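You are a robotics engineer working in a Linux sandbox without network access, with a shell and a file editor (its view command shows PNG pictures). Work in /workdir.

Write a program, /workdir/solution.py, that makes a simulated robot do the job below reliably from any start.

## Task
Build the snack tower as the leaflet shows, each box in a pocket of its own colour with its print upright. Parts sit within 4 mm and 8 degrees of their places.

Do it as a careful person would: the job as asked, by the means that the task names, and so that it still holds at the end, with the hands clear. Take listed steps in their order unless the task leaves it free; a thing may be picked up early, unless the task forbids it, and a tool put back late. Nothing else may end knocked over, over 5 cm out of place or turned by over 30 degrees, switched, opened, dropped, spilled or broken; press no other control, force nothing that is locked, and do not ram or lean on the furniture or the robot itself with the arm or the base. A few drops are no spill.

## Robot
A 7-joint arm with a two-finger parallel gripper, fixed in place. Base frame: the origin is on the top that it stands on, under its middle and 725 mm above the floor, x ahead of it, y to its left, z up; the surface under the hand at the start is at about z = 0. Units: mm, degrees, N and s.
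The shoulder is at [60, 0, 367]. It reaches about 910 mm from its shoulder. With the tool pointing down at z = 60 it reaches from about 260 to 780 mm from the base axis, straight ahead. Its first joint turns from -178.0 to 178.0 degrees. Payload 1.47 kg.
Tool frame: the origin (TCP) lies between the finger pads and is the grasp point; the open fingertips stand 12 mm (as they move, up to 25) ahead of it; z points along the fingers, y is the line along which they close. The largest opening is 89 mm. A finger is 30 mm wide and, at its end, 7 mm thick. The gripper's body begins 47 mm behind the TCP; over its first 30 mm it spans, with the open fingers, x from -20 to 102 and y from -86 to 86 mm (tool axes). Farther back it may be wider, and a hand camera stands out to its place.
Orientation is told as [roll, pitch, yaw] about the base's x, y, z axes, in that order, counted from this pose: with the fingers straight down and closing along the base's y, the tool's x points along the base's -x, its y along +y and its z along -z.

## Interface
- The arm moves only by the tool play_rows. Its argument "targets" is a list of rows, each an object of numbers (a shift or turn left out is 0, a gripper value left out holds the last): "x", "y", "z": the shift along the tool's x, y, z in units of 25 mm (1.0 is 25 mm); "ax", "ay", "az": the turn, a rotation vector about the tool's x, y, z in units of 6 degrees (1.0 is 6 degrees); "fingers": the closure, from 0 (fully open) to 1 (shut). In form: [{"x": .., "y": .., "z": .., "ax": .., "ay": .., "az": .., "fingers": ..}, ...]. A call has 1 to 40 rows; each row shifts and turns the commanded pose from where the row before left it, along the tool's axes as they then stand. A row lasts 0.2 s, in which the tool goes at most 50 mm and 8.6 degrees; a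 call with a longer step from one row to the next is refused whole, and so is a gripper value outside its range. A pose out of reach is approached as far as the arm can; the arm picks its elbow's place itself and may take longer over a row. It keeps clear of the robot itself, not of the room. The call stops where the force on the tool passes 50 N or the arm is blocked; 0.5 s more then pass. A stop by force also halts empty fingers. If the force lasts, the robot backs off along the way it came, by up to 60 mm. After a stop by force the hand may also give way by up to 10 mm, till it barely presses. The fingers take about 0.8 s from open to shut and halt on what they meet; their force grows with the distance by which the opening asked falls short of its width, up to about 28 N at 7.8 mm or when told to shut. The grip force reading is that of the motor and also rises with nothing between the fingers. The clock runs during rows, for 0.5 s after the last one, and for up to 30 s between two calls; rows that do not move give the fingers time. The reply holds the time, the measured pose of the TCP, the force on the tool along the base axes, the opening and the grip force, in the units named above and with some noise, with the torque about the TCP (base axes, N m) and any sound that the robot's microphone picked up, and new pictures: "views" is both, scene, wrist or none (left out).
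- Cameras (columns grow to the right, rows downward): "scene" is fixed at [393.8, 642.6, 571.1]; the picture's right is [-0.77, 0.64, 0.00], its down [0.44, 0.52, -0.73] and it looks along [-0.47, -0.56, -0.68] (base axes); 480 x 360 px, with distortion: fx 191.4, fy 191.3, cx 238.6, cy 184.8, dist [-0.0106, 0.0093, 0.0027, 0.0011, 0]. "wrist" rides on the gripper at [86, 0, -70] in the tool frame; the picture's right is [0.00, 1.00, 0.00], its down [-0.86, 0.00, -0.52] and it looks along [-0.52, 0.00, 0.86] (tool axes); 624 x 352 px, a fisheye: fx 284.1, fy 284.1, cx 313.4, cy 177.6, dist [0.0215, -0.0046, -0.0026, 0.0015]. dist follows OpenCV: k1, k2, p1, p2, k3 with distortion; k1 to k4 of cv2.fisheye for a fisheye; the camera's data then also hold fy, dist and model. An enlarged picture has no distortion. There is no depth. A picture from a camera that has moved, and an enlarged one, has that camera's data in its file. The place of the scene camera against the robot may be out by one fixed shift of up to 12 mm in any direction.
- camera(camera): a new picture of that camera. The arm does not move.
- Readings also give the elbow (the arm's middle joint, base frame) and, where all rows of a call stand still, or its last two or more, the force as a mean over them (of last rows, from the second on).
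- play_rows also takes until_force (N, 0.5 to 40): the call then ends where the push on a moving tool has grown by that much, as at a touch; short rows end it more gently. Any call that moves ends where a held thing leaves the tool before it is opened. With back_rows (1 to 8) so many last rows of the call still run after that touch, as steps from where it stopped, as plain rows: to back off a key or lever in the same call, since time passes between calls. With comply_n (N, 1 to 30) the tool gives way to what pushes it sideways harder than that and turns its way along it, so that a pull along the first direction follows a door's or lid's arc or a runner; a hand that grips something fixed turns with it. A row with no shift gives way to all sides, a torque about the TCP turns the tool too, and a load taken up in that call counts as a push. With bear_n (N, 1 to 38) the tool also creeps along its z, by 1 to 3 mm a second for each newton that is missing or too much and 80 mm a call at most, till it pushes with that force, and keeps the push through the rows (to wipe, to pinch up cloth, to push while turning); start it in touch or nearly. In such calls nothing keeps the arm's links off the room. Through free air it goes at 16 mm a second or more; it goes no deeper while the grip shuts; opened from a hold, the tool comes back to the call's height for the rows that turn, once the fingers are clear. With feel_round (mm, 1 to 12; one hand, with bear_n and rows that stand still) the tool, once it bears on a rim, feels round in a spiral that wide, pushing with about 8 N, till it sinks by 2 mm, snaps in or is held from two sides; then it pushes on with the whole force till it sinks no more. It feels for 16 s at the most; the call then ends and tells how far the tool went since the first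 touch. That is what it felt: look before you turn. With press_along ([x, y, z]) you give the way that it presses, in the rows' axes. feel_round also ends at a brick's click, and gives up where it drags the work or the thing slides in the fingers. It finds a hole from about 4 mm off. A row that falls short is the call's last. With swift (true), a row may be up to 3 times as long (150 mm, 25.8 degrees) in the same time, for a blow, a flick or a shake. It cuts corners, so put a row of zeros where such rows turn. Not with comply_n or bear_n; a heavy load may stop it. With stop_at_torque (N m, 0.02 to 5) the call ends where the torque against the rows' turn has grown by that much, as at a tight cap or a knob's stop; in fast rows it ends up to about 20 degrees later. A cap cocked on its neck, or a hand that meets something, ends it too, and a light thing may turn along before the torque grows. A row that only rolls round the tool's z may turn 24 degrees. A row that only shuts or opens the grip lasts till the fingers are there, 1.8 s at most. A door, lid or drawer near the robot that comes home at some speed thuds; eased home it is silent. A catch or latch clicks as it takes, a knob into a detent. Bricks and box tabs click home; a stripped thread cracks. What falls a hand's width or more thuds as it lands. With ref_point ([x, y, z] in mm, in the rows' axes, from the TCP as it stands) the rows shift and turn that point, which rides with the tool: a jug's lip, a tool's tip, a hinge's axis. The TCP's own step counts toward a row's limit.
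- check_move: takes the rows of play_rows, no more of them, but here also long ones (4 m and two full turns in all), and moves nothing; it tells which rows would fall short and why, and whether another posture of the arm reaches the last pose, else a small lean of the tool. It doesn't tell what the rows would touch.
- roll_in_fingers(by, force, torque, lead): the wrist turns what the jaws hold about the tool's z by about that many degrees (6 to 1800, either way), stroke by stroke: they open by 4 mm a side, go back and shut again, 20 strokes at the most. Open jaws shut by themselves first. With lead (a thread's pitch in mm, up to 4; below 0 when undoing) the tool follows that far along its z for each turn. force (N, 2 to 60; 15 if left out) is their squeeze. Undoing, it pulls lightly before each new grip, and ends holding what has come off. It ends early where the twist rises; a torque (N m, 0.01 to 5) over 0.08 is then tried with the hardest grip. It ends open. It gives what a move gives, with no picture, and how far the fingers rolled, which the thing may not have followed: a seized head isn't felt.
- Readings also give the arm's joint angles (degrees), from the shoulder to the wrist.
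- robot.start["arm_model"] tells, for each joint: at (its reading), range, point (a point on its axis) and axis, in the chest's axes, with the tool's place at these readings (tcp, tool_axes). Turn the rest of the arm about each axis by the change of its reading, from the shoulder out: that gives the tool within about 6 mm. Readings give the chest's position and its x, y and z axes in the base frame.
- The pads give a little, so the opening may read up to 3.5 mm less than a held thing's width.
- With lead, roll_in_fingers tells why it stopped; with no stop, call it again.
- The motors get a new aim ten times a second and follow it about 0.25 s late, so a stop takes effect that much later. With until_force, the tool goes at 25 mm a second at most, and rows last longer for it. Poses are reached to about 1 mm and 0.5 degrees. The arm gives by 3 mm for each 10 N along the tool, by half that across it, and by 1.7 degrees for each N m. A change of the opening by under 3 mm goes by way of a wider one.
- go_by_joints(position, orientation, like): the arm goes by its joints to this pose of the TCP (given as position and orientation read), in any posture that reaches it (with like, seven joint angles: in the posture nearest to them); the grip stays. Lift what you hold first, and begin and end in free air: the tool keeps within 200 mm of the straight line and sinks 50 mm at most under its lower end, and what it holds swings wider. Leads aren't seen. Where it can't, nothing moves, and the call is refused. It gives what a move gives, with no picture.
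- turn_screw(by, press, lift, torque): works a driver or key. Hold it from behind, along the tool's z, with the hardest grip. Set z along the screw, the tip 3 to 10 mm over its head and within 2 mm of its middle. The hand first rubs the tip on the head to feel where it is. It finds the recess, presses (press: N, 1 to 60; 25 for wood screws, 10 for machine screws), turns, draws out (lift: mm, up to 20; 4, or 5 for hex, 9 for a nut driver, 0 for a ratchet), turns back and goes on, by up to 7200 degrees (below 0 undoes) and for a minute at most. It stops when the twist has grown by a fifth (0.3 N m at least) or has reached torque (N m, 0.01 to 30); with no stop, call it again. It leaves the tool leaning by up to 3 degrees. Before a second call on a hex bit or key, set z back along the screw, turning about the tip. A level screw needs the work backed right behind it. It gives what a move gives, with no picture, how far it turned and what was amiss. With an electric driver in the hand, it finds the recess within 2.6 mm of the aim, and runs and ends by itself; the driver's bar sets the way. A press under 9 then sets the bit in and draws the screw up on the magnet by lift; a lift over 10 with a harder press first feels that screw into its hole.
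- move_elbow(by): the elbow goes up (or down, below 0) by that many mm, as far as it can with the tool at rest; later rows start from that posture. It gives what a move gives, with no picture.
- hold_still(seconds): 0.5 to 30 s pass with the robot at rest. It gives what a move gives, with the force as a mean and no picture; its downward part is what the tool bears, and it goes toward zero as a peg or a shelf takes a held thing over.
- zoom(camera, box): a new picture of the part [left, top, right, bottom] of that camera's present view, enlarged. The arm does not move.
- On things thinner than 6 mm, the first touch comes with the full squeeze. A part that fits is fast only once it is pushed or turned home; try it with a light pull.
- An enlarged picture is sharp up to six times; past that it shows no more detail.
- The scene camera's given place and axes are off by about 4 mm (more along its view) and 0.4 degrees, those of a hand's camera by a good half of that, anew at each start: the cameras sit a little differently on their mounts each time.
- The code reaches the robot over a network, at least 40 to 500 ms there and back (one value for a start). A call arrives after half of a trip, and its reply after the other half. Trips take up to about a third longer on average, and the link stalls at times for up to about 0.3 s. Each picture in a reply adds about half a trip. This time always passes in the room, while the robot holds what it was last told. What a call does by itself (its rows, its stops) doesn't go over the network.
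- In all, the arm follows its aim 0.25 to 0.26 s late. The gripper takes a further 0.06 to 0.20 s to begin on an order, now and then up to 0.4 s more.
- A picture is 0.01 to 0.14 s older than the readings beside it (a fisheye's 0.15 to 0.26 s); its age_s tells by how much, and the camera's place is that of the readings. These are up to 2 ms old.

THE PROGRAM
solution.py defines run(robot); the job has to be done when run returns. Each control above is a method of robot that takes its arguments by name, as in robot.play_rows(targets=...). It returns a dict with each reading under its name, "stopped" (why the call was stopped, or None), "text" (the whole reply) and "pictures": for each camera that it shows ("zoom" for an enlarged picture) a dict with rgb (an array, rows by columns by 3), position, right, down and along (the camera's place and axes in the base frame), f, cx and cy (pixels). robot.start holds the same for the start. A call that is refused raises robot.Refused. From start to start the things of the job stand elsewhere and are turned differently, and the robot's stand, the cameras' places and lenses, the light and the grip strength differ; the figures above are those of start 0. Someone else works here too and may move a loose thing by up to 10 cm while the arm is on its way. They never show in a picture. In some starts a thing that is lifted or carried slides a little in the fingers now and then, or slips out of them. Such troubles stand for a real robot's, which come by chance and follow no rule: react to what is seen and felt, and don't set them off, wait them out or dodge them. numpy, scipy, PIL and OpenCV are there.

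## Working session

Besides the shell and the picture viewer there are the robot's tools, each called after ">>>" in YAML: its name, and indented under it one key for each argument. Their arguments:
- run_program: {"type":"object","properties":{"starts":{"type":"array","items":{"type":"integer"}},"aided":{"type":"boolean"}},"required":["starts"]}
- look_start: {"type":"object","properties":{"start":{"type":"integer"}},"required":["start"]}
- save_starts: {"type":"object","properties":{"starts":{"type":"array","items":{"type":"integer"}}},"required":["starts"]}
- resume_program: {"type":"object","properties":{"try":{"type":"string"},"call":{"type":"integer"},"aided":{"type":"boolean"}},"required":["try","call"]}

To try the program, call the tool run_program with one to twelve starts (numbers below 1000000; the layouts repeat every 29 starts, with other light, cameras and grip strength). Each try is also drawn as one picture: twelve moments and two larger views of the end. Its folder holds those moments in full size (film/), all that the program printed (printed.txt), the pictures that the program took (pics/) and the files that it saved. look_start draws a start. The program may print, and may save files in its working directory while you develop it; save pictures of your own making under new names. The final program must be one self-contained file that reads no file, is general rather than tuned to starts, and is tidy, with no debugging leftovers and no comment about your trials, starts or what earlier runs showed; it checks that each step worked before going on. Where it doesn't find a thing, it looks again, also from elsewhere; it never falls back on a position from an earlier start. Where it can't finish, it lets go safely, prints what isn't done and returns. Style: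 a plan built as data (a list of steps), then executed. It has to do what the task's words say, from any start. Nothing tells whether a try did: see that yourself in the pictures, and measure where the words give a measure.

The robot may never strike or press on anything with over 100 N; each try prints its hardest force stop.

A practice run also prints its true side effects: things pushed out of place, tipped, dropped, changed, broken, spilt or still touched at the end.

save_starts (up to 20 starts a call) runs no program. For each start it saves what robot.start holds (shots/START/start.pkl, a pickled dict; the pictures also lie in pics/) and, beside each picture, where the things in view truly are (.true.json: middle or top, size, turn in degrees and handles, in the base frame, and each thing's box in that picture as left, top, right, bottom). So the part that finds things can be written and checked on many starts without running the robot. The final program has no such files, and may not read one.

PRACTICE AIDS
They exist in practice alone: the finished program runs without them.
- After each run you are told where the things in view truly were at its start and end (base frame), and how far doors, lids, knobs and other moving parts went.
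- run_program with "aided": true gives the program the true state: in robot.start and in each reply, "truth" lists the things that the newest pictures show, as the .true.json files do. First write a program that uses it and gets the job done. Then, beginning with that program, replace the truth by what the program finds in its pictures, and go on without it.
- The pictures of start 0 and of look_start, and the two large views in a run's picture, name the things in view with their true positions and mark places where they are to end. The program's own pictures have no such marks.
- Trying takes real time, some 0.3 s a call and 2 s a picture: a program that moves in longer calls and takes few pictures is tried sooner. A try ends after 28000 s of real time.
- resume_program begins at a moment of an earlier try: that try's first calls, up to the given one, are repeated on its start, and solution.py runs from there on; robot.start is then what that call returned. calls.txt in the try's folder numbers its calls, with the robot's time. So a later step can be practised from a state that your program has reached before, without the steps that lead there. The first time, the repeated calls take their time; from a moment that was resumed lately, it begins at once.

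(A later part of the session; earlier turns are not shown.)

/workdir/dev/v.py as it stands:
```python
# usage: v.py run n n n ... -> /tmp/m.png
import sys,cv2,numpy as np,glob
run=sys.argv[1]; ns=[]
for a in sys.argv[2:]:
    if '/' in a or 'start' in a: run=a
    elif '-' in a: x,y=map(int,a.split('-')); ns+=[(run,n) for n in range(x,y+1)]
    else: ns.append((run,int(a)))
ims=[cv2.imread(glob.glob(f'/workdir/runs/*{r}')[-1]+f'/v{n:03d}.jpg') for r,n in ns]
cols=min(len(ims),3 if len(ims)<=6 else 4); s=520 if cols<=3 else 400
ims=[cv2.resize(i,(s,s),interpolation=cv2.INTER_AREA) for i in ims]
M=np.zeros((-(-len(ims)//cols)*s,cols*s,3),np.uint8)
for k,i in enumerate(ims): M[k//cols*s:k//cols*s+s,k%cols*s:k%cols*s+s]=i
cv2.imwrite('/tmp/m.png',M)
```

```bash
cd /workdir && for s in 10 13 25; do echo == $s; awk '/PLAN flower/{f=1} f' runs/011_start$s/log.txt | grep -a 'PLAN\|hold\|lower \|FEEL\|TROUBLE' | cut -c1-150 | head -32; done; python3 dev/v.py 011_start0 112 113 114 115 126 131
```

```text
== 10
[724s v100] PLAN flower[541.0, -356.0, 15.0]t70 cost 2.3 w58 lean 40/30 to [398.0, 68.0, 124.0] t0 0.1s
[747s v102]   hold [0.86, 154.0] d [0.9, -0.3, -0.6] [1.5, 0.6, 1.4] w 58.0  ERR[-0.1, 0.3, 0.5] tilt0.7/1 yaw0.1
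[750s v103]   hold [0.83, 145.0] d [-0.4, -0.6, -0.1] [0.0, -0.3, 0.1] w 58.0  ERR[0.6, 0.6, 0.0] tilt0.3/0 yaw-0.6
[758s v103]   lower short 8.3 off [0.9, 0.3] F [0.1, -0.3, 2.0]
[759s v103]   lower short 8.2 off [1.2, -0.1] F [-0.2, 0.5, 1.8]
[761s v104]   hold [0.86, 145.0] d [0.1, 0.3, -0.0] [-0.2, -0.4, -0.1] w 58.0  ERR[1.3, 1.2, 0.0] tilt0.1/0 yaw-0.9
[768s v104]   lower short 8.3 off [0.5, -0.9] F [-0.6, -0.2, 0.4]
[770s v104]   lower short 8.3 off [0.6, -0.6] F [-0.2, 0.9, 0.9]
[771s v105]   hold [0.83, 144.0] d [0.3, 0.1, 0.2] [0.2, -0.1, 0.1] w 58.0  ERR[0.9, 0.7, 0.4] tilt0.3/0 yaw-1.1
[779s v105]   lower short 8.0 off [-0.1, 0.6] F [0.0, 0.2, 0.4]
[780s v105]   lower short 8.0 off [0.5, 0.1] F [0.4, 0.8, 1.1]
[782s v105] TROUBLE the flower topper doesn't go in
[786s v106]   hold [0.83, 152.0] d [0.1, -0.8, -0.9] [0.1, -1.1, -0.3] w 58.0  ERR[1.9, -1.3, 1.6] tilt1.1/0 yaw-0.7
[790s v107]   hold [0.84, 153.0] d [0.2, 0.1, -0.1] [0.1, 0.3, 0.2] w 58.0  ERR[1.1, -0.7, 0.9] tilt0.2/1 yaw-0.2
[796s v107]   lower short 1.1 off [-0.4, 0.3] F [0.5, 0.7, -0.3]
[800s v108] PLAN flower[394.0, -335.0, 35.0]t0 cost 0.1 w52 lean 0/0 to [397.0, 69.0, 124.0] t0 0.1s
[817s v110]   hold [0.88, 102.0] d [1.0, -0.0, -1.3] [-0.6, -0.5, 1.1] w 50.8  ERR[0.6, 1.0, 1.2] tilt0.7/1 yaw-0.9
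[821s v111]   hold [0.9, 114.0] d [0.3, 0.1, -0.0] [-0.1, 0.4, -0.1] w 50.8  ERR[0.3, 0.8, 0.7] tilt0.7/1 yaw-0.8
[829s v111]   lower short 9.0 off [0.7, 0.6] F [-1.1, 0.8, 1.4]
[830s v111]   lower short 9.0 off [0.7, -0.0] F [0.0, 0.3, 2.1]
[832s v112]   hold [0.92, 113.0] d [-0.0, -0.3, 0.5] [0.1, -0.1, 0.2] w 50.8  ERR[0.5, 1.7, 1.5] tilt0.3/0 yaw-1.0
[837s v112]   lower short 8.7 off [0.3, 0.6] F [-0.4, -0.2, 1.3]
[839s v112]   lower short 8.7 off [0.7, 0.5] F [-0.8, 1.2, 1.2]
[840s v113]   hold [0.91, 114.0] d [0.3, 0.3, -0.3] [0.0, 0.2, -0.2] w 50.8  ERR[1.2, 1.3, 0.9] tilt0.5/1 yaw-0.7
[848s v113]   lower short 8.6 off [-0.6, 0.3] F [-0.3, 0.7, 1.2]
[850s v113]   lower short 8.5 off [-0.5, 0.8] F [-0.8, 0.1, 1.0]
[851s v113] TROUBLE the flower topper doesn't go in
[855s v114]   hold [0.94, 120.0] d [0.4, -0.5, 0.0] [0.1, -0.4, -0.2] w 50.8  ERR[0.2, 1.6, 1.1] tilt0.6/0 yaw0.0
[858s v115]   hold [0.94, 120.0] d [-0.8, 0.4, -0.7] [-0.0, 0.1, 0.4] w 50.8  ERR[0.6, 1.6, 1.8] tilt0.1/1 yaw-0.3
[862s v115]   lower short 1.8 off [-0.1, 0.3] F [-0.4, 0.4, 0.8]
[866s v116] PLAN flower[397.0, -338.0, 35.0]t0 cost 0.0 w52 lean 0/0 to [397.0, 69.0, 124.0] t0 0.1s
[882s v118]   hold [0.9, 100.0] d [0.2, -0.2, -0.7] [-0.2, -0.6, 0.6] w 50.5  ERR[0.4, 0.6, 0.5] tilt0.7/0 yaw-0.4
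== 13
[744s v89] PLAN flower[69.0, -411.0, 35.0]t0 cost 0.0 w52 lean 0/0 to [322.0, -315.0, 124.0] t0 0.2s
[771s v91]   hold [0.89, 113.0] d [1.0, -0.2, -0.9] [-0.1, -0.7, -0.1] w 51.5  ERR[-0.2, -1.1, 1.0] tilt1.0/0 yaw-0.1
[775s v92]   hold [0.92, 120.0] d [0.1, -0.1, -0.2] [0.1, 0.1, -0.0] w 51.5  ERR[-1.2, -0.6, 1.0] tilt0.4/1 yaw-0.3
[781s v92]   lower short 8.8 off [0.2, 0.2] F [-0.6, 1.0, 0.7]
[782s v92]   lower short 8.7 off [0.7, -0.5] F [-0.8, 0.8, 1.4]
[784s v93]   hold [0.91, 120.0] d [0.0, 0.0, 0.7] [-0.1, -0.0, 0.0] w 51.5  ERR[-0.5, -1.0, 0.8] tilt0.2/0 yaw-0.2
[793s v93]   lower short 8.0 off [-0.2, -0.2] F [0.0, 0.2, 0.8]
[795s v93]   lower short 8.2 off [1.0, -0.9] F [-0.4, 0.2, 0.8]
[796s v94]   hold [0.89, 121.0] d [-0.1, 0.1, -0.3] [-0.1, -0.0, -0.3] w 51.5  ERR[-0.5, -1.1, 0.5] tilt0.2/0 yaw-0.0
[805s v94]   lower short 8.4 off [-1.2, 0.1] F [-0.2, -0.3, 0.6]
[806s v94]   lower short 8.6 off [-0.2, -0.3] F [-1.0, -0.5, 1.0]
[808s v94] TROUBLE the flower topper doesn't go in
[817s v95]   hold [0.9, 122.0] d [-0.7, -0.2, -0.1] [0.1, 0.5, 0.6] w 51.5  ERR[-0.4, 0.4, 1.1] tilt0.6/1 yaw-0.6
[820s v96]   hold [0.9, 123.0] d [-0.1, -0.2, 0.4] [0.1, -0.1, -0.1] w 51.5  ERR[-0.4, 0.6, 0.4] tilt0.3/0 yaw-0.2
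[824s v96]   lower short 0.4 off [1.1, -0.4] F [-0.5, 1.0, 1.1]
[829s v97] TROUBLE the flower topper isn't where it was
[842s v100] discover flower topper flower[137.0, -414.0, 15.0]t70 [0.71, 3233.36, 0.83] 1.5s
[854s v102] PLAN flower[135.0, -414.0, 15.0]t70 cost 3.1 w58 lean 10/60 to [323.0, -316.0, 124.0] t0 0.1s
[877s v104]   hold [0.42, 124.0] d [0.3, 0.5, 0.7] [0.1, 1.9, 0.0] w 57.0  ERR[-0.4, -0.3, -0.7] tilt1.8/0 yaw-0.3
[881s v105]   hold [0.33, 108.0] d [-0.6, -0.4, -0.6] [-0.0, 0.5, 0.1] w 57.0  ERR[-0.1, -0.5, -0.8] tilt0.6/1 yaw0.2
[890s v105]   lower short 8.0 off [1.3, 0.8] F [-0.5, 0.4, 0.8]
[892s v105]   lower short 7.9 off [1.3, 0.1] F [-0.6, 0.4, 1.8]
[893s v106]   hold [0.47, 126.0] d [0.8, -0.1, 0.1] [-0.2, 0.4, -0.2] w 57.0  ERR[0.4, -0.4, -0.4] tilt0.5/2 yaw-0.0
[903s v106]   lower short 7.2 off [0.3, -1.0] F [0.4, 0.1, 1.6]
[904s v106]   lower short 7.2 off [0.4, -1.2] F [-0.1, -0.2, 1.6]
[906s v107]   hold [0.44, 127.0] d [-0.4, -0.1, 0.2] [-0.0, -0.1, 0.1] w 57.0  ERR[0.3, -0.2, 0.2] tilt0.1/2 yaw-0.1
[915s v107]   lower short 7.4 off [0.6, -0.3] F [-0.6, 0.6, 2.2]
[917s v107]   lower short 7.4 off [1.1, -0.7] F [-1.1, -0.5, 1.8]
[918s v107] TROUBLE the flower topper doesn't go in
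[923s v108]   hold [0.43, 135.0] d [0.3, 0.0, -0.6] [-0.0, 1.4, -0.1] w 57.0  ERR[-0.1, -0.3, 0.3] tilt1.6/2 yaw-0.0
[927s v109]   hold [0.36, 137.0] d [-0.3, -0.2, 0.3] [0.1, -0.1, -0.1] w 57.0  ERR[0.1, -0.1, 0.1] tilt0.3/3 yaw0.1
[932s v109]   lower short -0.5 off [-0.4, -0.2] F [0.0, 0.2, 1.7]
== 25
[752s v106] PLAN flower[128.0, -221.0, 35.0]t0 cost 0.4 w52 lean 15/15 to [273.0, -300.0, 124.0] t0 0.2s
[768s v108]   hold [0.87, 135.0] d [0.8, -0.3, -1.0] [-0.1, 0.0, -0.6] w 51.3  ERR[1.1, -0.6, 1.0] tilt0.2/0 yaw0.5
[772s v109]   hold [0.88, 134.0] d [-0.5, -0.2, 0.4] [-0.1, -0.4, -0.1] w 51.3  ERR[0.2, 0.4, 0.9] tilt0.5/0 yaw0.6
[777s v109]   lower short 8.3 off [-0.1, -0.2] F [0.3, 0.7, 0.6]
[779s v109]   lower short 8.3 off [0.9, -1.6] F [-0.4, 0.8, 1.8]
[780s v110]   hold [0.87, 136.0] d [-0.1, 0.4, 0.6] [-0.1, -0.1, -0.1] w 51.3  ERR[0.3, 0.3, 0.3] tilt0.3/0 yaw0.3
[788s v110]   lower short 8.1 off [0.8, 1.0] F [-0.5, 0.4, 1.0]
[789s v110]   lower short 7.9 off [0.4, 0.5] F [0.0, -0.3, 1.5]
[791s v111]   hold [0.86, 127.0] d [-0.3, 0.1, 0.0] [-0.2, -0.1, -0.2] w 51.3  ERR[0.5, -0.2, 0.2] tilt0.3/0 yaw1.0
[798s v111]   lower short 7.8 off [0.8, -0.1] F [-0.4, -0.5, 1.1]
[800s v111]   lower short 8.1 off [1.3, -1.2] F [-1.0, 1.1, 1.5]
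[801s v111] TROUBLE the flower topper doesn't go in
[807s v112]   hold [0.82, 137.0] d [0.3, -0.5, 0.0] [0.1, 0.3, 0.2] w 51.3  ERR[0.1, 0.3, -0.1] tilt0.4/1 yaw0.9
[809s v113]   hold [0.81, 135.0] d [-0.1, -0.3, -0.1] [-0.1, 0.0, -0.2] w 51.3  ERR[0.5, 0.6, -0.1] tilt0.1/0 yaw1.1
[815s v113]   lower short 0.1 off [-0.2, 0.3] F [-1.2, -0.5, 0.7]
[820s v114] TROUBLE the flower topper isn't where it was
[830s v117] discover flower topper flower[539.0, -33.0, 15.0]t70 [0.68, 4037.38, 0.75] 1.6s
[838s v119] PLAN flower[540.0, -33.0, 15.0]t70 cost 2.5 w58 lean 25/45 to [273.0, -299.0, 124.0] t0 0.1s
[858s v121]   hold [0.9, 147.0] d [-3.0, 0.6, 2.1] [1.1, 0.7, -0.7] w 56.4  ERR[-0.2, -0.3, -0.8] tilt0.8/1 yaw-0.3
[860s v122]   hold [0.9, 147.0] d [-0.1, 0.3, 0.4] [-0.1, -0.4, 0.2] w 56.4  ERR[0.0, 0.1, -0.6] tilt0.3/1 yaw0.0
[868s v122]   lower short 7.1 off [0.9, 0.8] F [-0.5, 0.5, 1.2]
[870s v122]   lower short 7.0 off [0.7, 0.6] F [0.3, 0.5, 1.4]
[871s v123]   hold [0.91, 146.0] d [-0.2, 0.0, -0.1] [-0.6, -0.0, -0.7] w 56.4  ERR[0.2, 0.4, -0.5] tilt1.1/1 yaw-0.0
[878s v123]   lower short 6.7 off [-0.4, -1.5] F [0.9, 0.3, 1.3]
[879s v123]   lower short 7.0 off [-0.0, -1.9] F [-0.5, 1.2, 1.7]
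[880s v124]   hold [0.9, 145.0] d [0.2, -0.0, 0.5] [-0.4, 0.3, -0.5] w 56.4  ERR[-0.2, 0.1, -1.3] tilt0.6/1 yaw-0.5
[888s v124]   lower short 6.4 off [0.0, -0.2] F [-0.6, 0.0, 0.4]
[890s v124]   lower short 6.4 off [1.4, -0.8] F [-0.7, 0.5, 2.2]
[891s v124] TROUBLE the flower topper doesn't go in
[900s v125]   hold [0.87, 147.0] d [-0.5, -0.3, 0.5] [0.3, -1.1, -0.2] w 56.4  ERR[-0.6, 0.1, -1.1] tilt0.8/1 yaw0.2
[902s v126]   hold [0.86, 150.0] d [-0.5, -0.4, -0.9] [0.1, -0.9, 0.2] w 56.4  ERR[-0.9, 0.2, -1.7] tilt1.0/1 yaw0.1
[908s v126]   lower short -1.5 off [0.3, 0.5] F [0.1, -0.1, 0.8]
```

View /tmp/m.png

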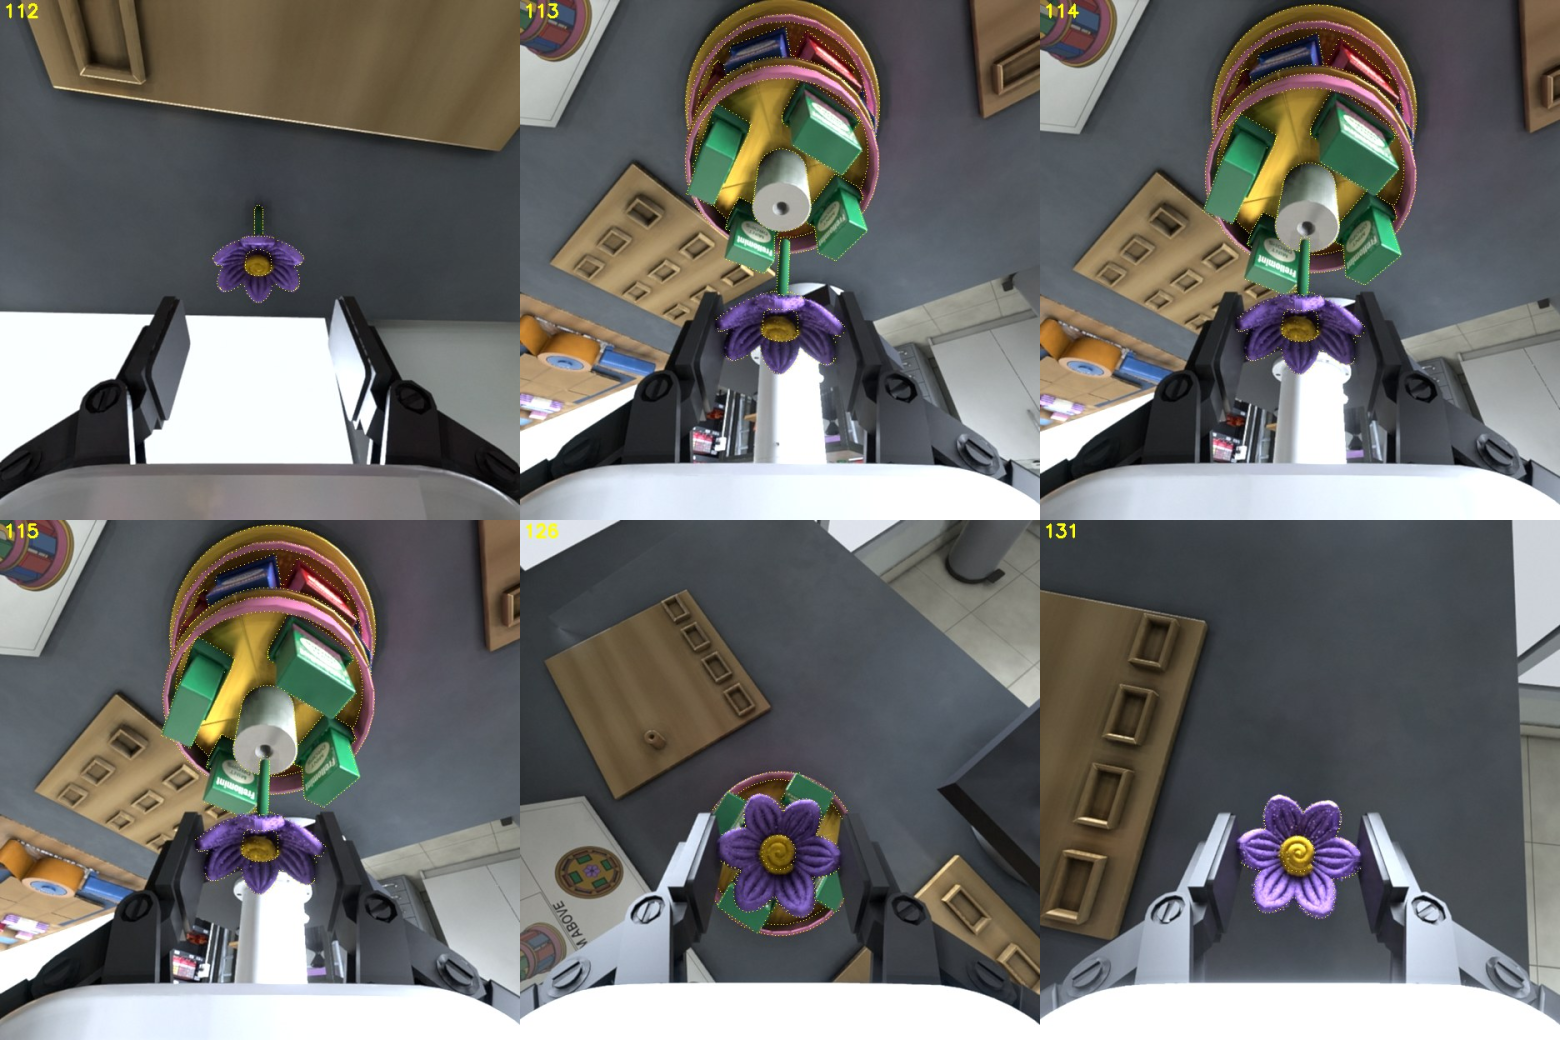

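```bash
cd /workdir && sed -n 1,400p runs/011_start9/log.txt | grep -av 'discover.*\(red\|blue\|green\|board\|leaflet\)' | cut -c1-170 | head -48; python3 dev/v.py 011_start9 16 17 18 19 20 21 22 23 24 25 26 29
```

```text
[2s v0]   REFUSED go_by_joints it found no way there; nothing moved
[8s v0]   REFUSED go_by_joints it found no way there; nothing moved
[46s v11] discover tower base tower [362.0, -274.0, 19.0]t0 [0.57, 37660.01, 0.61] 2.0s
[64s v15] lens [-0.52, 2.08, -2.65] [-0.07, 0.09, -0.37] [0.98, 1.0, 1.01] [0.8, 4145.0] table [300.0, -290.0] 0.0
[64s v15] discover upper tier upper [329.0, -728.0, 37.0]t0L [0.71, 16361.41, 0.48] 2.6s
[64s v15] discover flower topper flower[447.0, -429.0, 35.0]t0 [0.8, 7326.61, 0.64] 4.5s
[64s v15] discover centre post centre[483.0, -34.0, 21.0]t90 [0.75, 23961.15, 0.94] 5.2s
[96s v16]   track centre[483.0, -33.0, 21.0]t90 True [0.82, 99.0] moved [0.3, 0.3]  ERR[-0.4, -0.4, -0.0] tilt90.0/90 yaw0.3
[100s v17]   track centre[483.0, -33.0, 21.0]t90 True [0.8, 99.0] moved [0.2, 0.2]  ERR[-0.4, -0.5, -0.0] tilt90.0/90 yaw0.4
[100s v17] PLAN centre[483.0, -33.0, 21.0]t90 cost 7.1 w42 lean 27/75 to [359.0, -272.0, 12.0] t0 0.2s
[106s v18]   track centre[483.0, -33.0, 21.0]t90 True [0.77, 103.0] moved [0.5, 0.3]  ERR[-0.4, -0.2, -0.0] tilt90.0/90 yaw0.1
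[118s v18] TROUBLE no clear way
[125s v19]   hold [0.85, 87.0] d [0.3, -0.5, -0.8] [-1.4, -0.1, 0.3] w 42.2  ERR[-0.2, -0.3, 0.5] tilt90.2/90 yaw-6.7
[128s v20]   hold [0.84, 90.0] d [0.8, 0.6, 0.5] [-1.0, 0.1, 0.3] w 42.2  ERR[-0.3, -0.3, 0.1] tilt90.0/90 yaw1.5
[135s v20]   lower short -0.3 off [0.9, 0.4] F [0.5, -0.1, 0.5]
[140s v21]   track centre[570.0, 230.0, 21.0]t90 True [0.58, 96.0] moved [2.7, 0.7]  ERR[0.7, 1.6, 0.0] tilt90.0/90 yaw0.3
[142s v22]   track centre[569.0, 227.0, 21.0]t90 True [0.85, 110.0] moved [0.2, 0.0]  ERR[-0.3, -0.9, -0.0] tilt90.0/90 yaw0.3
[142s v22] PLAN centre[569.0, 227.0, 21.0]t90 cost 4.1 w42 lean 46/45 to [359.0, -272.0, 12.0] t0 0.1s
[151s v23]   track centre[569.0, 227.0, 21.0]t90 True [0.9, 111.0] moved [0.4, 0.1]  ERR[-0.1, -0.6, -0.0] tilt90.0/90 yaw0.2
[173s v24]   hold [0.77, 80.0] d [0.7, 0.1, 0.2] [0.6, -0.8, 1.2] w 42.2  ERR[0.3, -0.4, -0.6] tilt0.6/0 yaw2.2
[173s v24]   track tower [359.0, -273.0, 19.0]t0 True [0.93, 233.0] moved [0.8, 0.1]  ERR[-0.0, -1.1, 0.1] tilt0.1/0 yaw0.3
[176s v25]   hold [0.78, 71.0] d [1.1, -0.1, 0.7] [0.5, 1.1, 0.4] w 42.2  ERR[-0.3, -0.3, -1.1] tilt1.2/1 yaw1.6
[176s v25]   track tower [359.0, -273.0, 19.0]t0 True [0.91, 252.0] moved [0.1, 0.0]  ERR[-0.1, -1.1, 0.1] tilt0.1/0 yaw0.3
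[183s v25]   lower short 12.4 off [0.3, -0.3] F [-0.5, 0.7, -0.6]
[202s v25]   FEEL [2.2, -0.9, -13.9] clock: 201.5 position: [364.0, -287.1, 91.9] orientation: [-2.6, -46.3, 103.8] force: [3.8, 6.7, 8.8] mean force: [-1.3, 0.26, 7.18] 
[205s v25] TROUBLE drawing back: the arm fell short
[206s v26]   track centre[361.0, -270.0, 50.0]t0 False [0.53, 75.0] moved [0.0, 0.0]  ERR[-1.8, 3.1, -12.0] tilt0.0/0 yaw-24.7
[206s v26] forget centre[361.0, -270.0, 50.0]t0
[206s v26] TROUBLE the centre post isn't where it was
[216s v29] discover centre post FAIL centre[155.0, -233.0, 50.0]t0 [0.1, 7204.66, 0.92] 2.2s
[216s v29] discover centre post FAIL centre[156.0, -216.0, 21.0]t90 [0.04, 5723.02, 0.97] 4.6s
[247s v36] discover centre post FAIL centre[73.0, -452.0, 50.0]t0 [0.0, 963.7, 0.23] 5.3s
[247s v36] discover centre post FAIL centre[-45.0, -294.0, 55.0]t43L [0.07, 1734.68, 0.95] 11.2s
[296s v43] discover centre post FAIL centre[70.0, -420.0, 33.0]t114L [0.04, 700.0, 0.06] 7.9s
[296s v43] discover centre post FAIL centre[-27.0, -95.0, 137.0]t89L [0.09, 1602.19, 0.62] 13.6s
[350s v50] forget flower[447.0, -429.0, 35.0]t0
[350s v50] discover flower topper FAIL flower[447.0, -429.0, 36.0]t1L [0.63, 163.14, 0.02] 10.0s
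[350s v50] discover centre post FAIL centre[26.0, -465.0, 21.0]t90 [0.02, 6504.76, 0.53] 8.8s
[350s v50] discover flower topper FAIL flower[447.0, -429.0, 36.0]t1L [0.63, 163.03, 0.02] 18.8s
[350s v50] discover centre post FAIL centre[26.0, -465.0, 21.0]t90 [0.02, 6504.76, 0.53] 17.0s
[404s v57] discover flower topper flower[446.0, -429.0, 35.0]t0 [0.7, 6636.45, 0.53] 5.4s
[404s v57] discover centre post FAIL centre[18.0, -367.0, 21.0]t90 [0.03, 14844.07, 0.89] 9.4s
[404s v57] discover centre post FAIL centre[18.0, -367.0, 21.0]t90 [0.03, 14844.07, 0.89] 18.0s
[404s v57] TROUBLE a centre post can't be found
[455s v64] discover centre post FAIL centre[76.0, -444.0, 50.0]t0 [0.0, 1053.9, 0.25] 6.2s
[455s v64] discover centre post FAIL centre[-76.0, -289.0, 21.0]t90 [0.1, 1447.7, 0.87] 13.1s
[509s v71] discover centre post FAIL centre[75.0, -417.0, 21.0]t90 [0.05, 566.63, 0.05] 10.0s
[509s v71] discover centre post FAIL centre[72.0, -431.0, 34.0]t115L [0.05, 1118.29, 0.09] 17.0s
```

View /tmp/m.png

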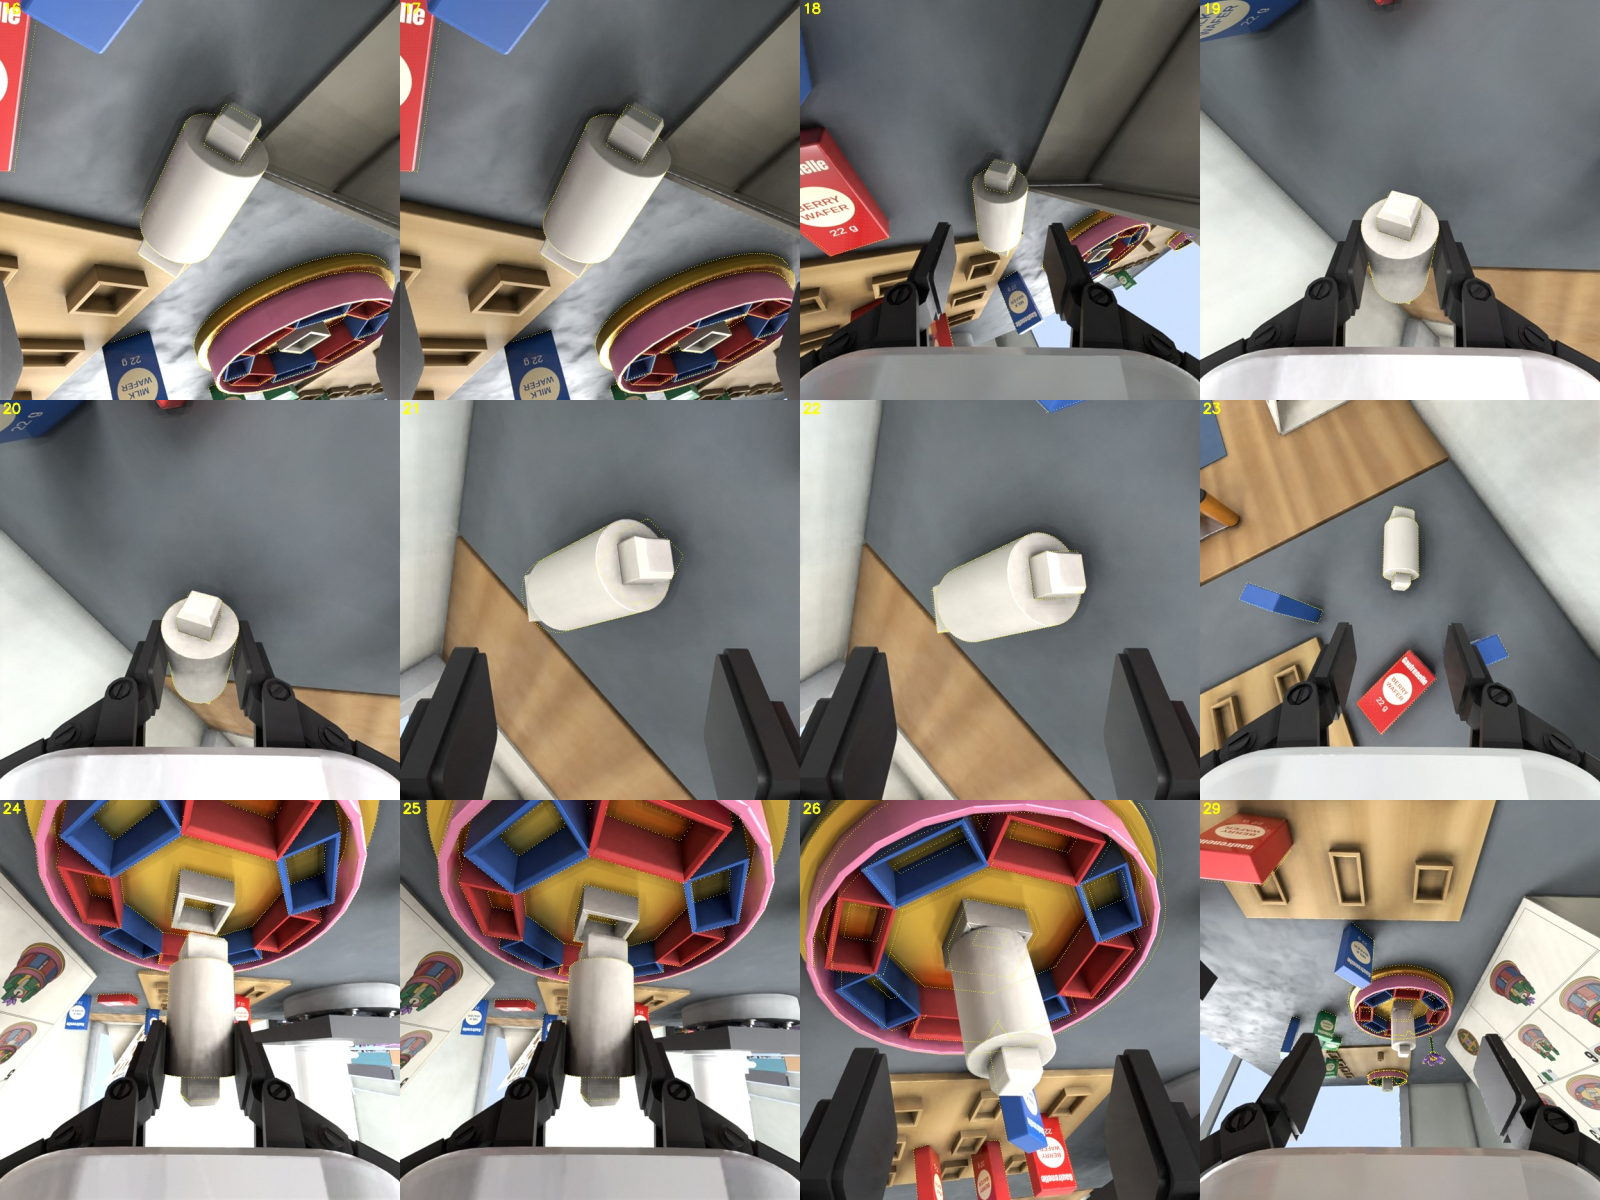

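```bash
cd /workdir && cat runs/011_start11/log.txt | grep -av 'discover.*\(red\|blue\|green\|board\|leaflet\)' | cut -c1-170 | head -48; grep -n -a '^ *[0-9]*.* 20[0-9]\.[0-9]' runs/011_start9/calls.txt | cut -c1-400 | head; head -5 runs/011_start9/calls.txt | cut -c1-300; python3 dev/v.py 011_start11 16 17 18 19 20 21 22 23 24 25 41 42
```

```text
[16s v3]   REFUSED go_by_joints it found no way there; nothing moved
[51s v11] discover tower base tower [337.0, 372.0, 19.0]t0 [0.66, 47868.29, 0.63] 1.9s
[72s v15] lens [-0.58, -0.25, -1.77] [-0.17, 0.11, 0.02] [1.0, 1.0, 0.97] [0.81, 4313.0] table [340.0, 290.0] 90.0
[72s v15] discover upper tier upper [723.0, 338.0, 37.0]t1L [0.74, 16275.23, 0.47] 2.7s
[72s v15] discover flower topper flower[541.0, 307.0, 43.0]t0 [0.81, 11179.55, 0.61] 4.9s
[72s v15] discover centre post FAIL centre[495.0, 76.0, 21.0]t90 [0.02, 6129.51, 0.29] 9.3s
[126s v22] discover centre post centre[-182.0, 192.0, 51.0]t29L [0.42, 2096.49, 0.41] 3.1s
[138s v23] forget centre[-182.0, 192.0, 51.0]t29L
[138s v23] TROUBLE the centre post isn't where it was
[156s v26] discover centre post FAIL centre[-120.0, 240.0, 29.0]t90 [0.13, -91.26, -0.04] 2.4s
[156s v26] discover centre post FAIL centre[-120.0, 240.0, 29.0]t90 [0.13, -91.26, -0.04] 4.9s
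[193s v33] discover centre post FAIL centre[331.0, -51.0, 50.0]t0 [0.07, 2179.4, 0.8] 5.4s
[193s v33] discover centre post FAIL centre[348.0, -45.0, 62.0]t50L [0.04, 2863.54, 1.0] 11.4s
[244s v40] discover centre post centre[-181.0, 208.0, 50.0]t0 [0.68, 4791.88, 0.39] 3.9s
[258s v41]   track centre[-180.0, 208.0, 50.0]t0 True [0.8, 107.0] moved [0.2, 1.1]  ERR[0.7, -0.2, -0.0] tilt0.0/0 yaw0.2
[258s v41] PLAN centre[-180.0, 208.0, 50.0]t0 cost 3.5 w42 lean 45/45 to [338.0, 371.0, 12.0] t0 0.2s
[262s v41] TROUBLE no clear way
[264s v42]   track centre[-181.0, 208.0, 50.0]t0 True [0.81, 107.0] moved [0.1, 0.3]  ERR[0.3, -0.1, -0.0] tilt0.0/0 yaw0.2
[264s v42] PLAN centre[-181.0, 208.0, 50.0]t0 cost 3.5 w42 lean 45/45 to [338.0, 371.0, 12.0] t0 0.1s
[267s v42] TROUBLE no clear way
[269s v43]   track centre[-181.0, 208.0, 50.0]t0 True [0.8, 107.0] moved [0.1, 0.4]  ERR[0.3, -0.1, -0.0] tilt0.1/0 yaw0.2
[269s v43] PLAN centre[-181.0, 208.0, 50.0]t0 cost 3.5 w42 lean 45/45 to [338.0, 371.0, 12.0] t0 0.1s
[272s v43] TROUBLE no clear way
[274s v44]   track centre[-181.0, 208.0, 50.0]t0 True [0.79, 107.0] moved [0.1, 0.4]  ERR[0.3, -0.1, -0.0] tilt0.1/0 yaw0.1
[274s v44] PLAN centre[-181.0, 208.0, 50.0]t0 cost 3.7 w42 lean 45/45 to [338.0, 371.0, 12.0] t0 0.1s
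[277s v44] TROUBLE no clear way
[279s v45]   track centre[-181.0, 208.0, 50.0]t0 True [0.8, 107.0] moved [0.0, 0.3]  ERR[0.3, -0.1, -0.0] tilt0.1/0 yaw0.3
[279s v45] PLAN centre[-181.0, 208.0, 50.0]t0 cost 5.1 w42 lean 60/60 to [338.0, 371.0, 12.0] t0 0.2s
[282s v45] TROUBLE no clear way
[284s v46]   track centre[-181.0, 208.0, 50.0]t0 True [0.8, 107.0] moved [0.0, 0.3]  ERR[0.3, -0.1, -0.0] tilt0.1/0 yaw0.2
[284s v46] PLAN centre[-181.0, 208.0, 50.0]t0 cost 6.5 w42 lean 45/45 to [338.0, 371.0, 12.0] t0 0.1s
[287s v46] TROUBLE no clear way
[289s v47]   track centre[-181.0, 208.0, 50.0]t1L True [0.81, 106.0] moved [0.2, 0.2]  ERR[0.3, 0.2, 0.3] tilt1.0/0 yaw0.6
[292s v48]   track centre[-181.0, 208.0, 50.0]t1L True [0.8, 106.0] moved [0.2, 0.2]  ERR[0.3, 0.2, 0.3] tilt1.1/0 yaw0.5
[292s v48] PLAN centre[-181.0, 208.0, 50.0]t1L cost 1.1 w42 lean 15/15 to [338.0, 371.0, 12.0] t0 0.5s
[297s v48] TROUBLE no clear way
[299s v49]   track centre[-181.0, 208.0, 50.0]t1L True [0.8, 106.0] moved [0.2, 0.2]  ERR[0.2, 0.2, 0.3] tilt1.1/0 yaw0.6
[303s v50]   track centre[-181.0, 208.0, 50.0]t0L True [0.64, 108.0] moved [0.2, 0.1]  ERR[0.3, 0.1, 0.1] tilt0.4/0 yaw-37.3
[303s v50] PLAN centre[-181.0, 208.0, 50.0]t0L cost 3.1 w42 lean 45/45 to [338.0, 371.0, 12.0] t0 0.1s
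[308s v50] TROUBLE no clear way
[309s v51]   track centre[-181.0, 208.0, 50.0]t1L True [0.81, 106.0] moved [0.2, 0.1]  ERR[0.2, 0.2, 0.3] tilt1.1/0 yaw0.7
[314s v52]   track centre[-181.0, 208.0, 50.0]t1L True [0.67, 108.0] moved [0.2, 0.4]  ERR[0.3, 0.1, 0.1] tilt0.6/0 yaw-35.5
[314s v52] PLAN centre[-181.0, 208.0, 50.0]t1L cost 3.1 w42 lean 45/45 to [338.0, 371.0, 12.0] t0 0.1s
[319s v52] TROUBLE no clear way
NOT DONE: centre post into the base
NOT DONE: red boxes into the red pockets
NOT DONE: blue boxes into the blue pockets
NOT DONE: upper tier onto the post
92:92 201.5 s play_rows
93:93 203.2 s play_rows
94:94 205.2 s play_rows
95:95 206.5 s go_by_joints
96:96 207.2 s zoom
97:97 208.9 s play_rows
1 0.8 s play_rows
2 2.2 s play_rows
3 8.3 s play_rows
4 14.0 s play_rows
5 14.7 s zoom
```

View /tmp/m.png

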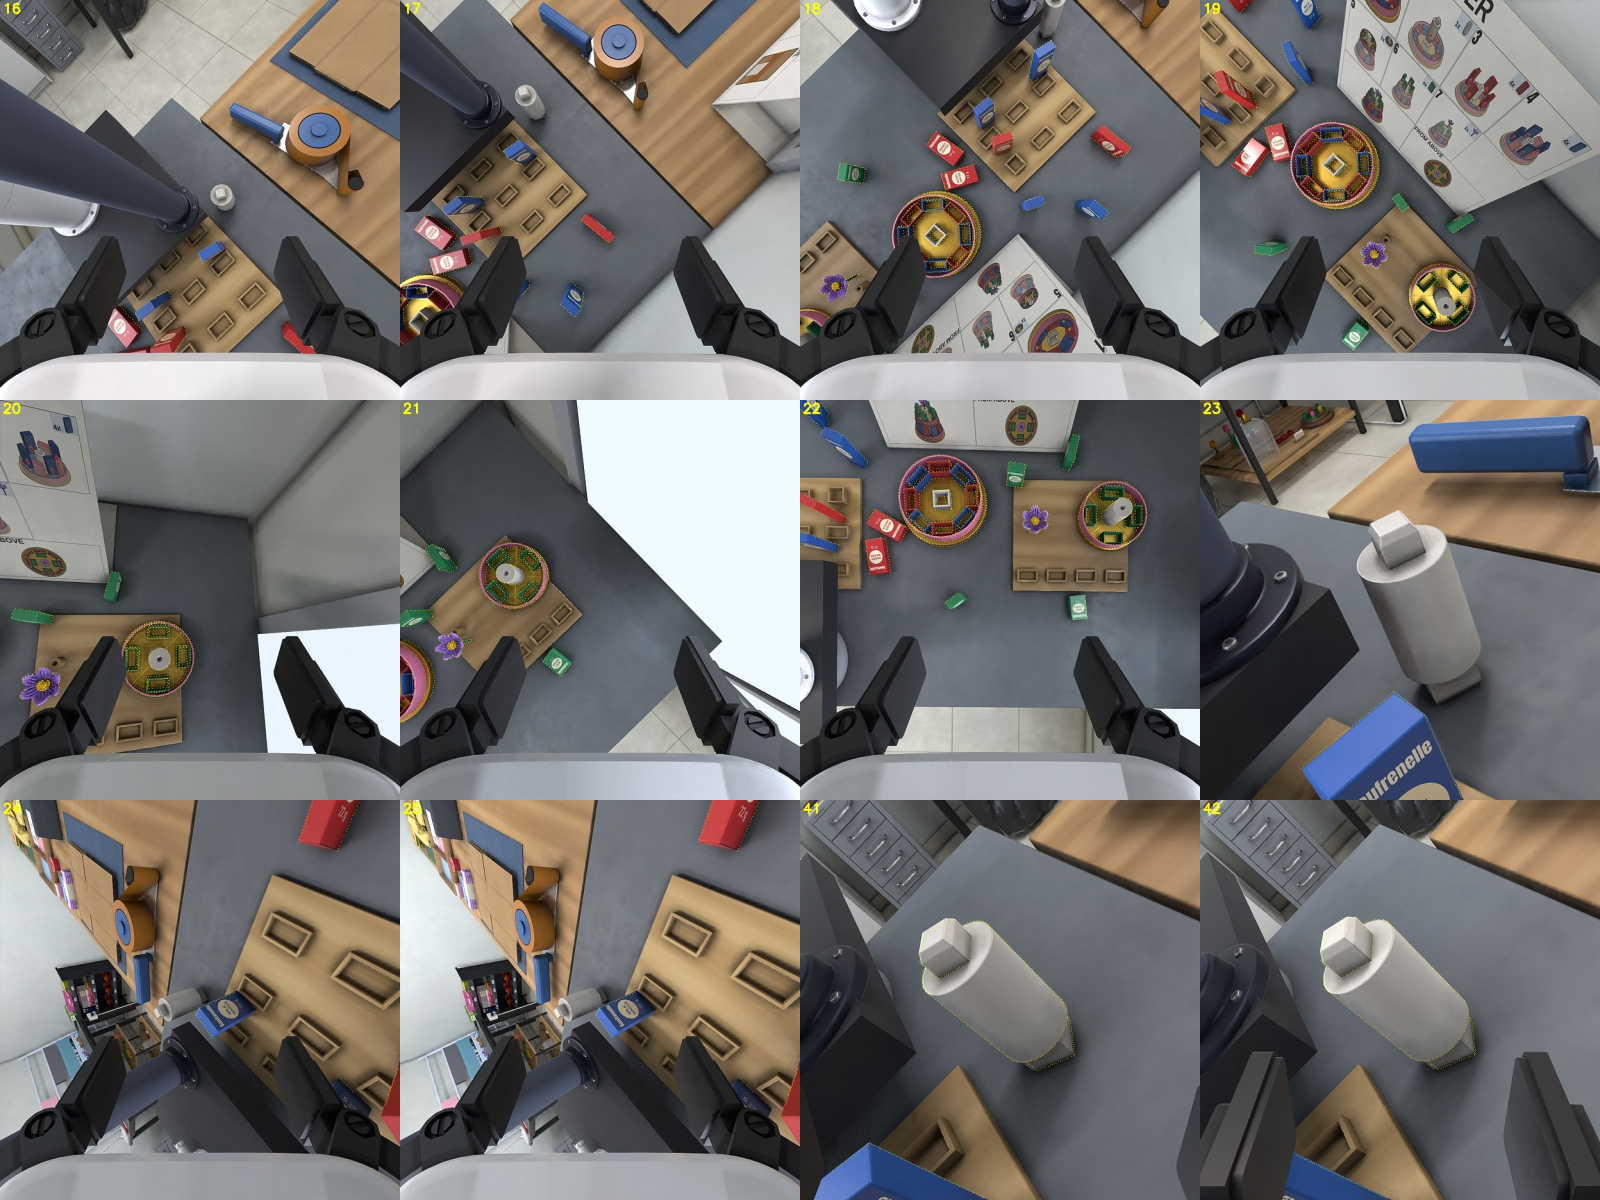

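```bash
cd /workdir && for s in 0 13 15; do grep -a -B3 'fell short' runs/011_start$s/log.txt | cut -c1-200; echo; done; grep -a 'PLAN\|TROUBLE\|FEEL' runs/011_start15/log.txt | cut -c1-150 | sed -n 14,70p
```

```text
[336s v45]   track tower [322.0, -197.0, 19.0]t0 True [0.98, 247.0] moved [0.2, 0.0]  ERR[-0.3, -0.2, 0.1] tilt0.1/0 yaw0.4
[342s v45]   lower short 20.5 off [-0.6, -0.9] F [-0.2, 0.6, -0.3]
[360s v45]   FEEL [0.4, 1.2, -20.1] clock: 360.3 position: [385.1, -221.9, 89.1] orientation: [-0.9, -0.8, 66.7] force: [0.0, -0.6, 9.1] mean force: [-0.65, -0.93, 7.12] wrist_torque: [-0.02, 0.03, 0.
[364s v45] TROUBLE drawing back: the arm fell short

[1176s v139]   track upper [324.0, -315.0, 125.0]t0 True [0.92, 245.0] moved [0.0, 0.4]  ERR[-0.4, -0.3, -0.0] tilt0.1/0 yaw-0.1
[1183s v139]   lower short 28.8 off [0.1, 0.7] F [0.5, -0.2, 1.0]
[1200s v139]   FEEL [1.5, -0.9, -0.7] clock: 1200.4 position: [325.0, -313.3, 228.4] orientation: [0.1, 0.6, 87.0] force: [-0.2, 0.9, 8.4] mean force: [-0.47, 0.44, 7.92] wrist_torque: [-0.03, 0.09, -
[1202s v139] TROUBLE backing out: the arm fell short

[254s v39]   track tower [417.0, 349.0, 19.0]t0 True [0.91, 297.0] moved [0.3, 0.1]  ERR[-0.5, 0.8, 0.2] tilt0.2/0 yaw-0.2
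[261s v39]   lower short 11.2 off [-0.0, 0.3] F [-0.9, -0.4, 0.8]
[279s v39]   FEEL [2.7, -0.8, -13.2] clock: 279.0 position: [424.3, 358.7, 94.0] orientation: [-0.1, -29.7, -115.8] force: [1.6, -0.4, 7.4] mean force: [-0.04, -1.06, 7.25] wrist_torque: [-0.01, -0.16
[282s v39] TROUBLE drawing back: the arm fell short
--
[305s v44]   track tower [418.0, 347.0, 19.0]t0 True [0.94, 329.0] moved [0.1, 0.0]  ERR[-0.7, -1.1, 0.2] tilt0.1/0 yaw-0.2
[311s v44]   lower short 18.1 off [-0.8, 0.6] F [-1.0, 0.2, -0.1]
[329s v44]   FEEL [-0.6, -2.9, -1.0] clock: 328.7 position: [417.6, 346.1, 105.0] orientation: [0.4, -2.2, -40.0] force: [3.0, 1.9, 6.9] mean force: [-0.34, -0.86, 7.42] wrist_torque: [0.06, -0.18, 0.
[330s v44] TROUBLE backing out: the arm fell short
--
[506s v65]   track tower [419.0, 347.0, 19.0]t0 True [0.95, 270.0] moved [0.2, 0.1]  ERR[-0.2, -1.5, 0.2] tilt0.1/0 yaw-0.2
[510s v65]   lower short 19.9 off [0.4, -0.2] F [0.8, -1.0, 0.3]
[529s v65]   FEEL [-0.2, 0.5, -20.0] clock: 529.2 position: [413.5, 416.7, 88.4] orientation: [0.0, -0.6, 6.1] force: [5.0, -2.7, 7.1] mean force: [-0.06, -1.34, 6.94] wrist_torque: [-0.19, -0.15, -0.
[533s v65] TROUBLE drawing back: the arm fell short
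--
[640s v81]   track tower [422.0, 349.0, 19.0]t0 True [0.96, 246.0] moved [0.3, 0.0]  ERR[-0.2, -0.2, 0.2] tilt0.2/0 yaw0.1
[646s v81]   lower short 19.1 off [0.3, -0.1] F [-0.5, 0.6, 0.5]
[665s v81]   FEEL [-2.8, -0.1, -19.9] clock: 664.8 position: [367.4, 391.5, 88.7] orientation: [0.0, 1.2, -128.9] force: [1.7, -0.5, 7.1] mean force: [0.15, -1.13, 7.01] wrist_torque: [-0.11, 0.01, -0
[668s v81] TROUBLE drawing back: the arm fell short
--
[1172s v148]   track tower [422.0, 351.0, 19.0]t0 True [0.96, 185.0] moved [0.4, 0.1]  ERR[0.2, 0.5, 0.3] tilt0.2/0 yaw0.3
[1178s v148]   lower short 18.9 off [-0.2, 0.1] F [-0.4, -0.1, -1.1]
[1193s v148]   FEEL [-8.5, 0.9, -19.8] clock: 1193.2 position: [361.1, 394.4, 89.9] orientation: [0.0, 0.7, -128.6] force: [2.7, -6.9, 10.4] mean force: [0.07, -1.28, 7.09] wrist_torque: [-0.38, -0.14
[1197s v148] TROUBLE drawing back: the arm fell short

[549s v69] TROUBLE the red wafer box was touched too early
[568s v73] PLAN red wa[263.0, 280.0, 40.0]t0 cost 0.5 w18 lean 15/15 to [351.0, 341.0, 12.0] t0 0.2s
[613s v78] PLAN blue w[274.0, 423.0, 40.0]t0 cost 0.1 w18 lean 0/0 to [370.0, 391.0, 12.0] t0 0.2s
[665s v81]   FEEL [-2.8, -0.1, -19.9] clock: 664.8 position: [367.4, 391.5, 88.7] orientation: [0.0, 1.2, -128.9] force: [1.7, -0.5, 7.1] mean force: 
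[668s v81] TROUBLE drawing back: the arm fell short
[676s v84] PLAN blue w[371.0, 388.0, 40.0]t0 cost 0.5 w18 lean 0/0 to [474.0, 305.0, 12.0] t0 0.2s
[680s v85] TROUBLE the blue wafer box isn't where it was
[707s v89] PLAN blue w[155.0, 476.0, 40.0]t0 cost 0.7 w18 lean 15/15 to [370.0, 393.0, 12.0] t0 0.1s
[735s v91] TROUBLE lowering: stopped in row 3: the force on the tool changed by as much as was asked; the commanded pose now lies on the row's line, a
[755s v94] PLAN blue w[137.0, 535.0, 40.0]t0 cost 0.1 w18 lean 0/0 to [369.0, 392.0, 12.0] t0 0.1s
[776s v96] TROUBLE lowering: stopped in row 3: the force on the tool changed by as much as was asked; the commanded pose now lies on the row's line, a
[803s v101] PLAN blue w[284.0, 315.0, 9.0]t90 cost 15.4 w40 lean 0/0 to [433.0, 121.0, 9.0] t90 0.4s
[840s v106] PLAN blue w[395.0, 132.0, 9.0]t90 cost 8.3 w40 lean 15/75 to [476.0, 307.0, 12.0] t0 0.5s
[892s v111] PLAN blue w[79.0, 550.0, 40.0]t0 cost 0.1 w18 lean 0/0 to [370.0, 393.0, 12.0] t0 0.1s
[913s v113] TROUBLE lowering: stopped in row 3: the force on the tool changed by as much as was asked; the commanded pose now lies on the row's line, 
[938s v116] PLAN blue w[568.0, -42.0, 40.0]t0 cost 0.1 w18 lean 0/0 to [370.0, 393.0, 12.0] t0 0.1s
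[961s v118] TROUBLE lowering: stopped in row 3: the force on the tool changed by as much as was asked; the commanded pose now lies on the row's line, 
[984s v121] PLAN blue w[81.0, 551.0, 40.0]t0 cost 0.4 w18 lean 0/0 to [466.0, 403.0, 12.0] t0 0.1s
[1025s v126] PLAN blue w[567.0, -43.0, 40.0]t0 cost 0.1 w18 lean 0/0 to [371.0, 393.0, 12.0] t0 0.1s
[1051s v128] TROUBLE lowering: stopped in row 3: the force on the tool changed by as much as was asked; the commanded pose now lies on the row's line,
[1073s v131] PLAN blue w[84.0, 550.0, 40.0]t0 cost 0.4 w18 lean 0/0 to [381.0, 297.0, 12.0] t0 0.1s
[1148s v145] PLAN blue w[368.0, 393.0, 52.0]t2L cost 0.2 w18 lean 2/0 to [371.0, 393.0, 12.0] t0 0.2s
[1193s v148]   FEEL [-8.5, 0.9, -19.8] clock: 1193.2 position: [361.1, 394.4, 89.9] orientation: [0.0, 0.7, -128.6] force: [2.7, -6.9, 10.4] mean forc
[1197s v148] TROUBLE drawing back: the arm fell short
[1204s v151] PLAN blue w[365.0, 391.0, 40.0]t0 cost 0.7 w18 lean 15/15 to [369.0, 394.0, 12.0] t0 0.1s
[1208s v152] TROUBLE the blue wafer box has shifted
[1215s v155] PLAN blue w[363.0, 393.0, 50.0]t1L cost 0.7 w18 lean 15/15 to [369.0, 394.0, 12.0] t0 0.2s
[1257s v160] PLAN upper [805.0, 410.0, 37.0]t0 cost 3.1 w40 lean 45/45 to [414.0, 353.0, 96.0] t0 0.3s
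[1296s v165] PLAN green [500.0, 62.0, 28.0]t0 cost 0.5 w18 lean 0/0 to [465.0, 359.0, 104.0] t0 0.2s
[1335s v170] PLAN green [736.0, 129.0, 28.0]t0 cost 0.8 w18 lean 15/15 to [419.0, 303.0, 104.0] t0 0.2s
[1373s v175] PLAN green [496.0, 208.0, 28.0]t0 cost 0.5 w18 lean 0/0 to [406.0, 402.0, 104.0] t0 0.2s
[1418s v181] PLAN none green [648.0, 494.0, 9.0]t90 0.1s
[1418s v181] TROUBLE the green mint box can't be taken
[1425s v183] PLAN none green [647.0, 494.0, 9.0]t90 0.1s
[1425s v183] TROUBLE the green mint box can't be taken
[1433s v185] PLAN none green [648.0, 494.0, 9.0]t90 0.1s
[1433s v185] TROUBLE the green mint box can't be taken
[1440s v187] PLAN none green [647.0, 494.0, 9.0]t90 0.1s
[1440s v187] TROUBLE the green mint box can't be taken
[1448s v189] PLAN none green [648.0, 494.0, 9.0]t90 0.1s
[1448s v189] TROUBLE the green mint box can't be taken
[1457s v191] PLAN none green [648.0, 494.0, 9.0]t90 0.1s
[1457s v191] TROUBLE the green mint box can't be taken
[1465s v193] PLAN none green [648.0, 494.0, 9.0]t90 0.1s
[1465s v193] TROUBLE the green mint box can't be taken
[1474s v195] PLAN none green [648.0, 494.0, 9.0]t90 0.1s
[1474s v195] TROUBLE the green mint box can't be taken
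[1482s v197] PLAN none green [647.0, 494.0, 9.0]t90 0.1s
[1482s v197] TROUBLE the green mint box can't be taken
[1491s v199] PLAN none green [647.0, 494.0, 9.0]t90 0.1s
[1491s v199] TROUBLE the green mint box can't be taken
[1500s v201] PLAN none green [647.0, 494.0, 9.0]t90 0.1s
[1500s v201] TROUBLE the green mint box can't be taken
[1510s v203] PLAN none green [647.0, 494.0, 9.0]t90 0.1s
[1510s v203] TROUBLE the green mint box can't be taken
[1520s v205] PLAN none green [647.0, 494.0, 9.0]t90 0.1s
[1520s v205] TROUBLE the green mint box can't be taken
```

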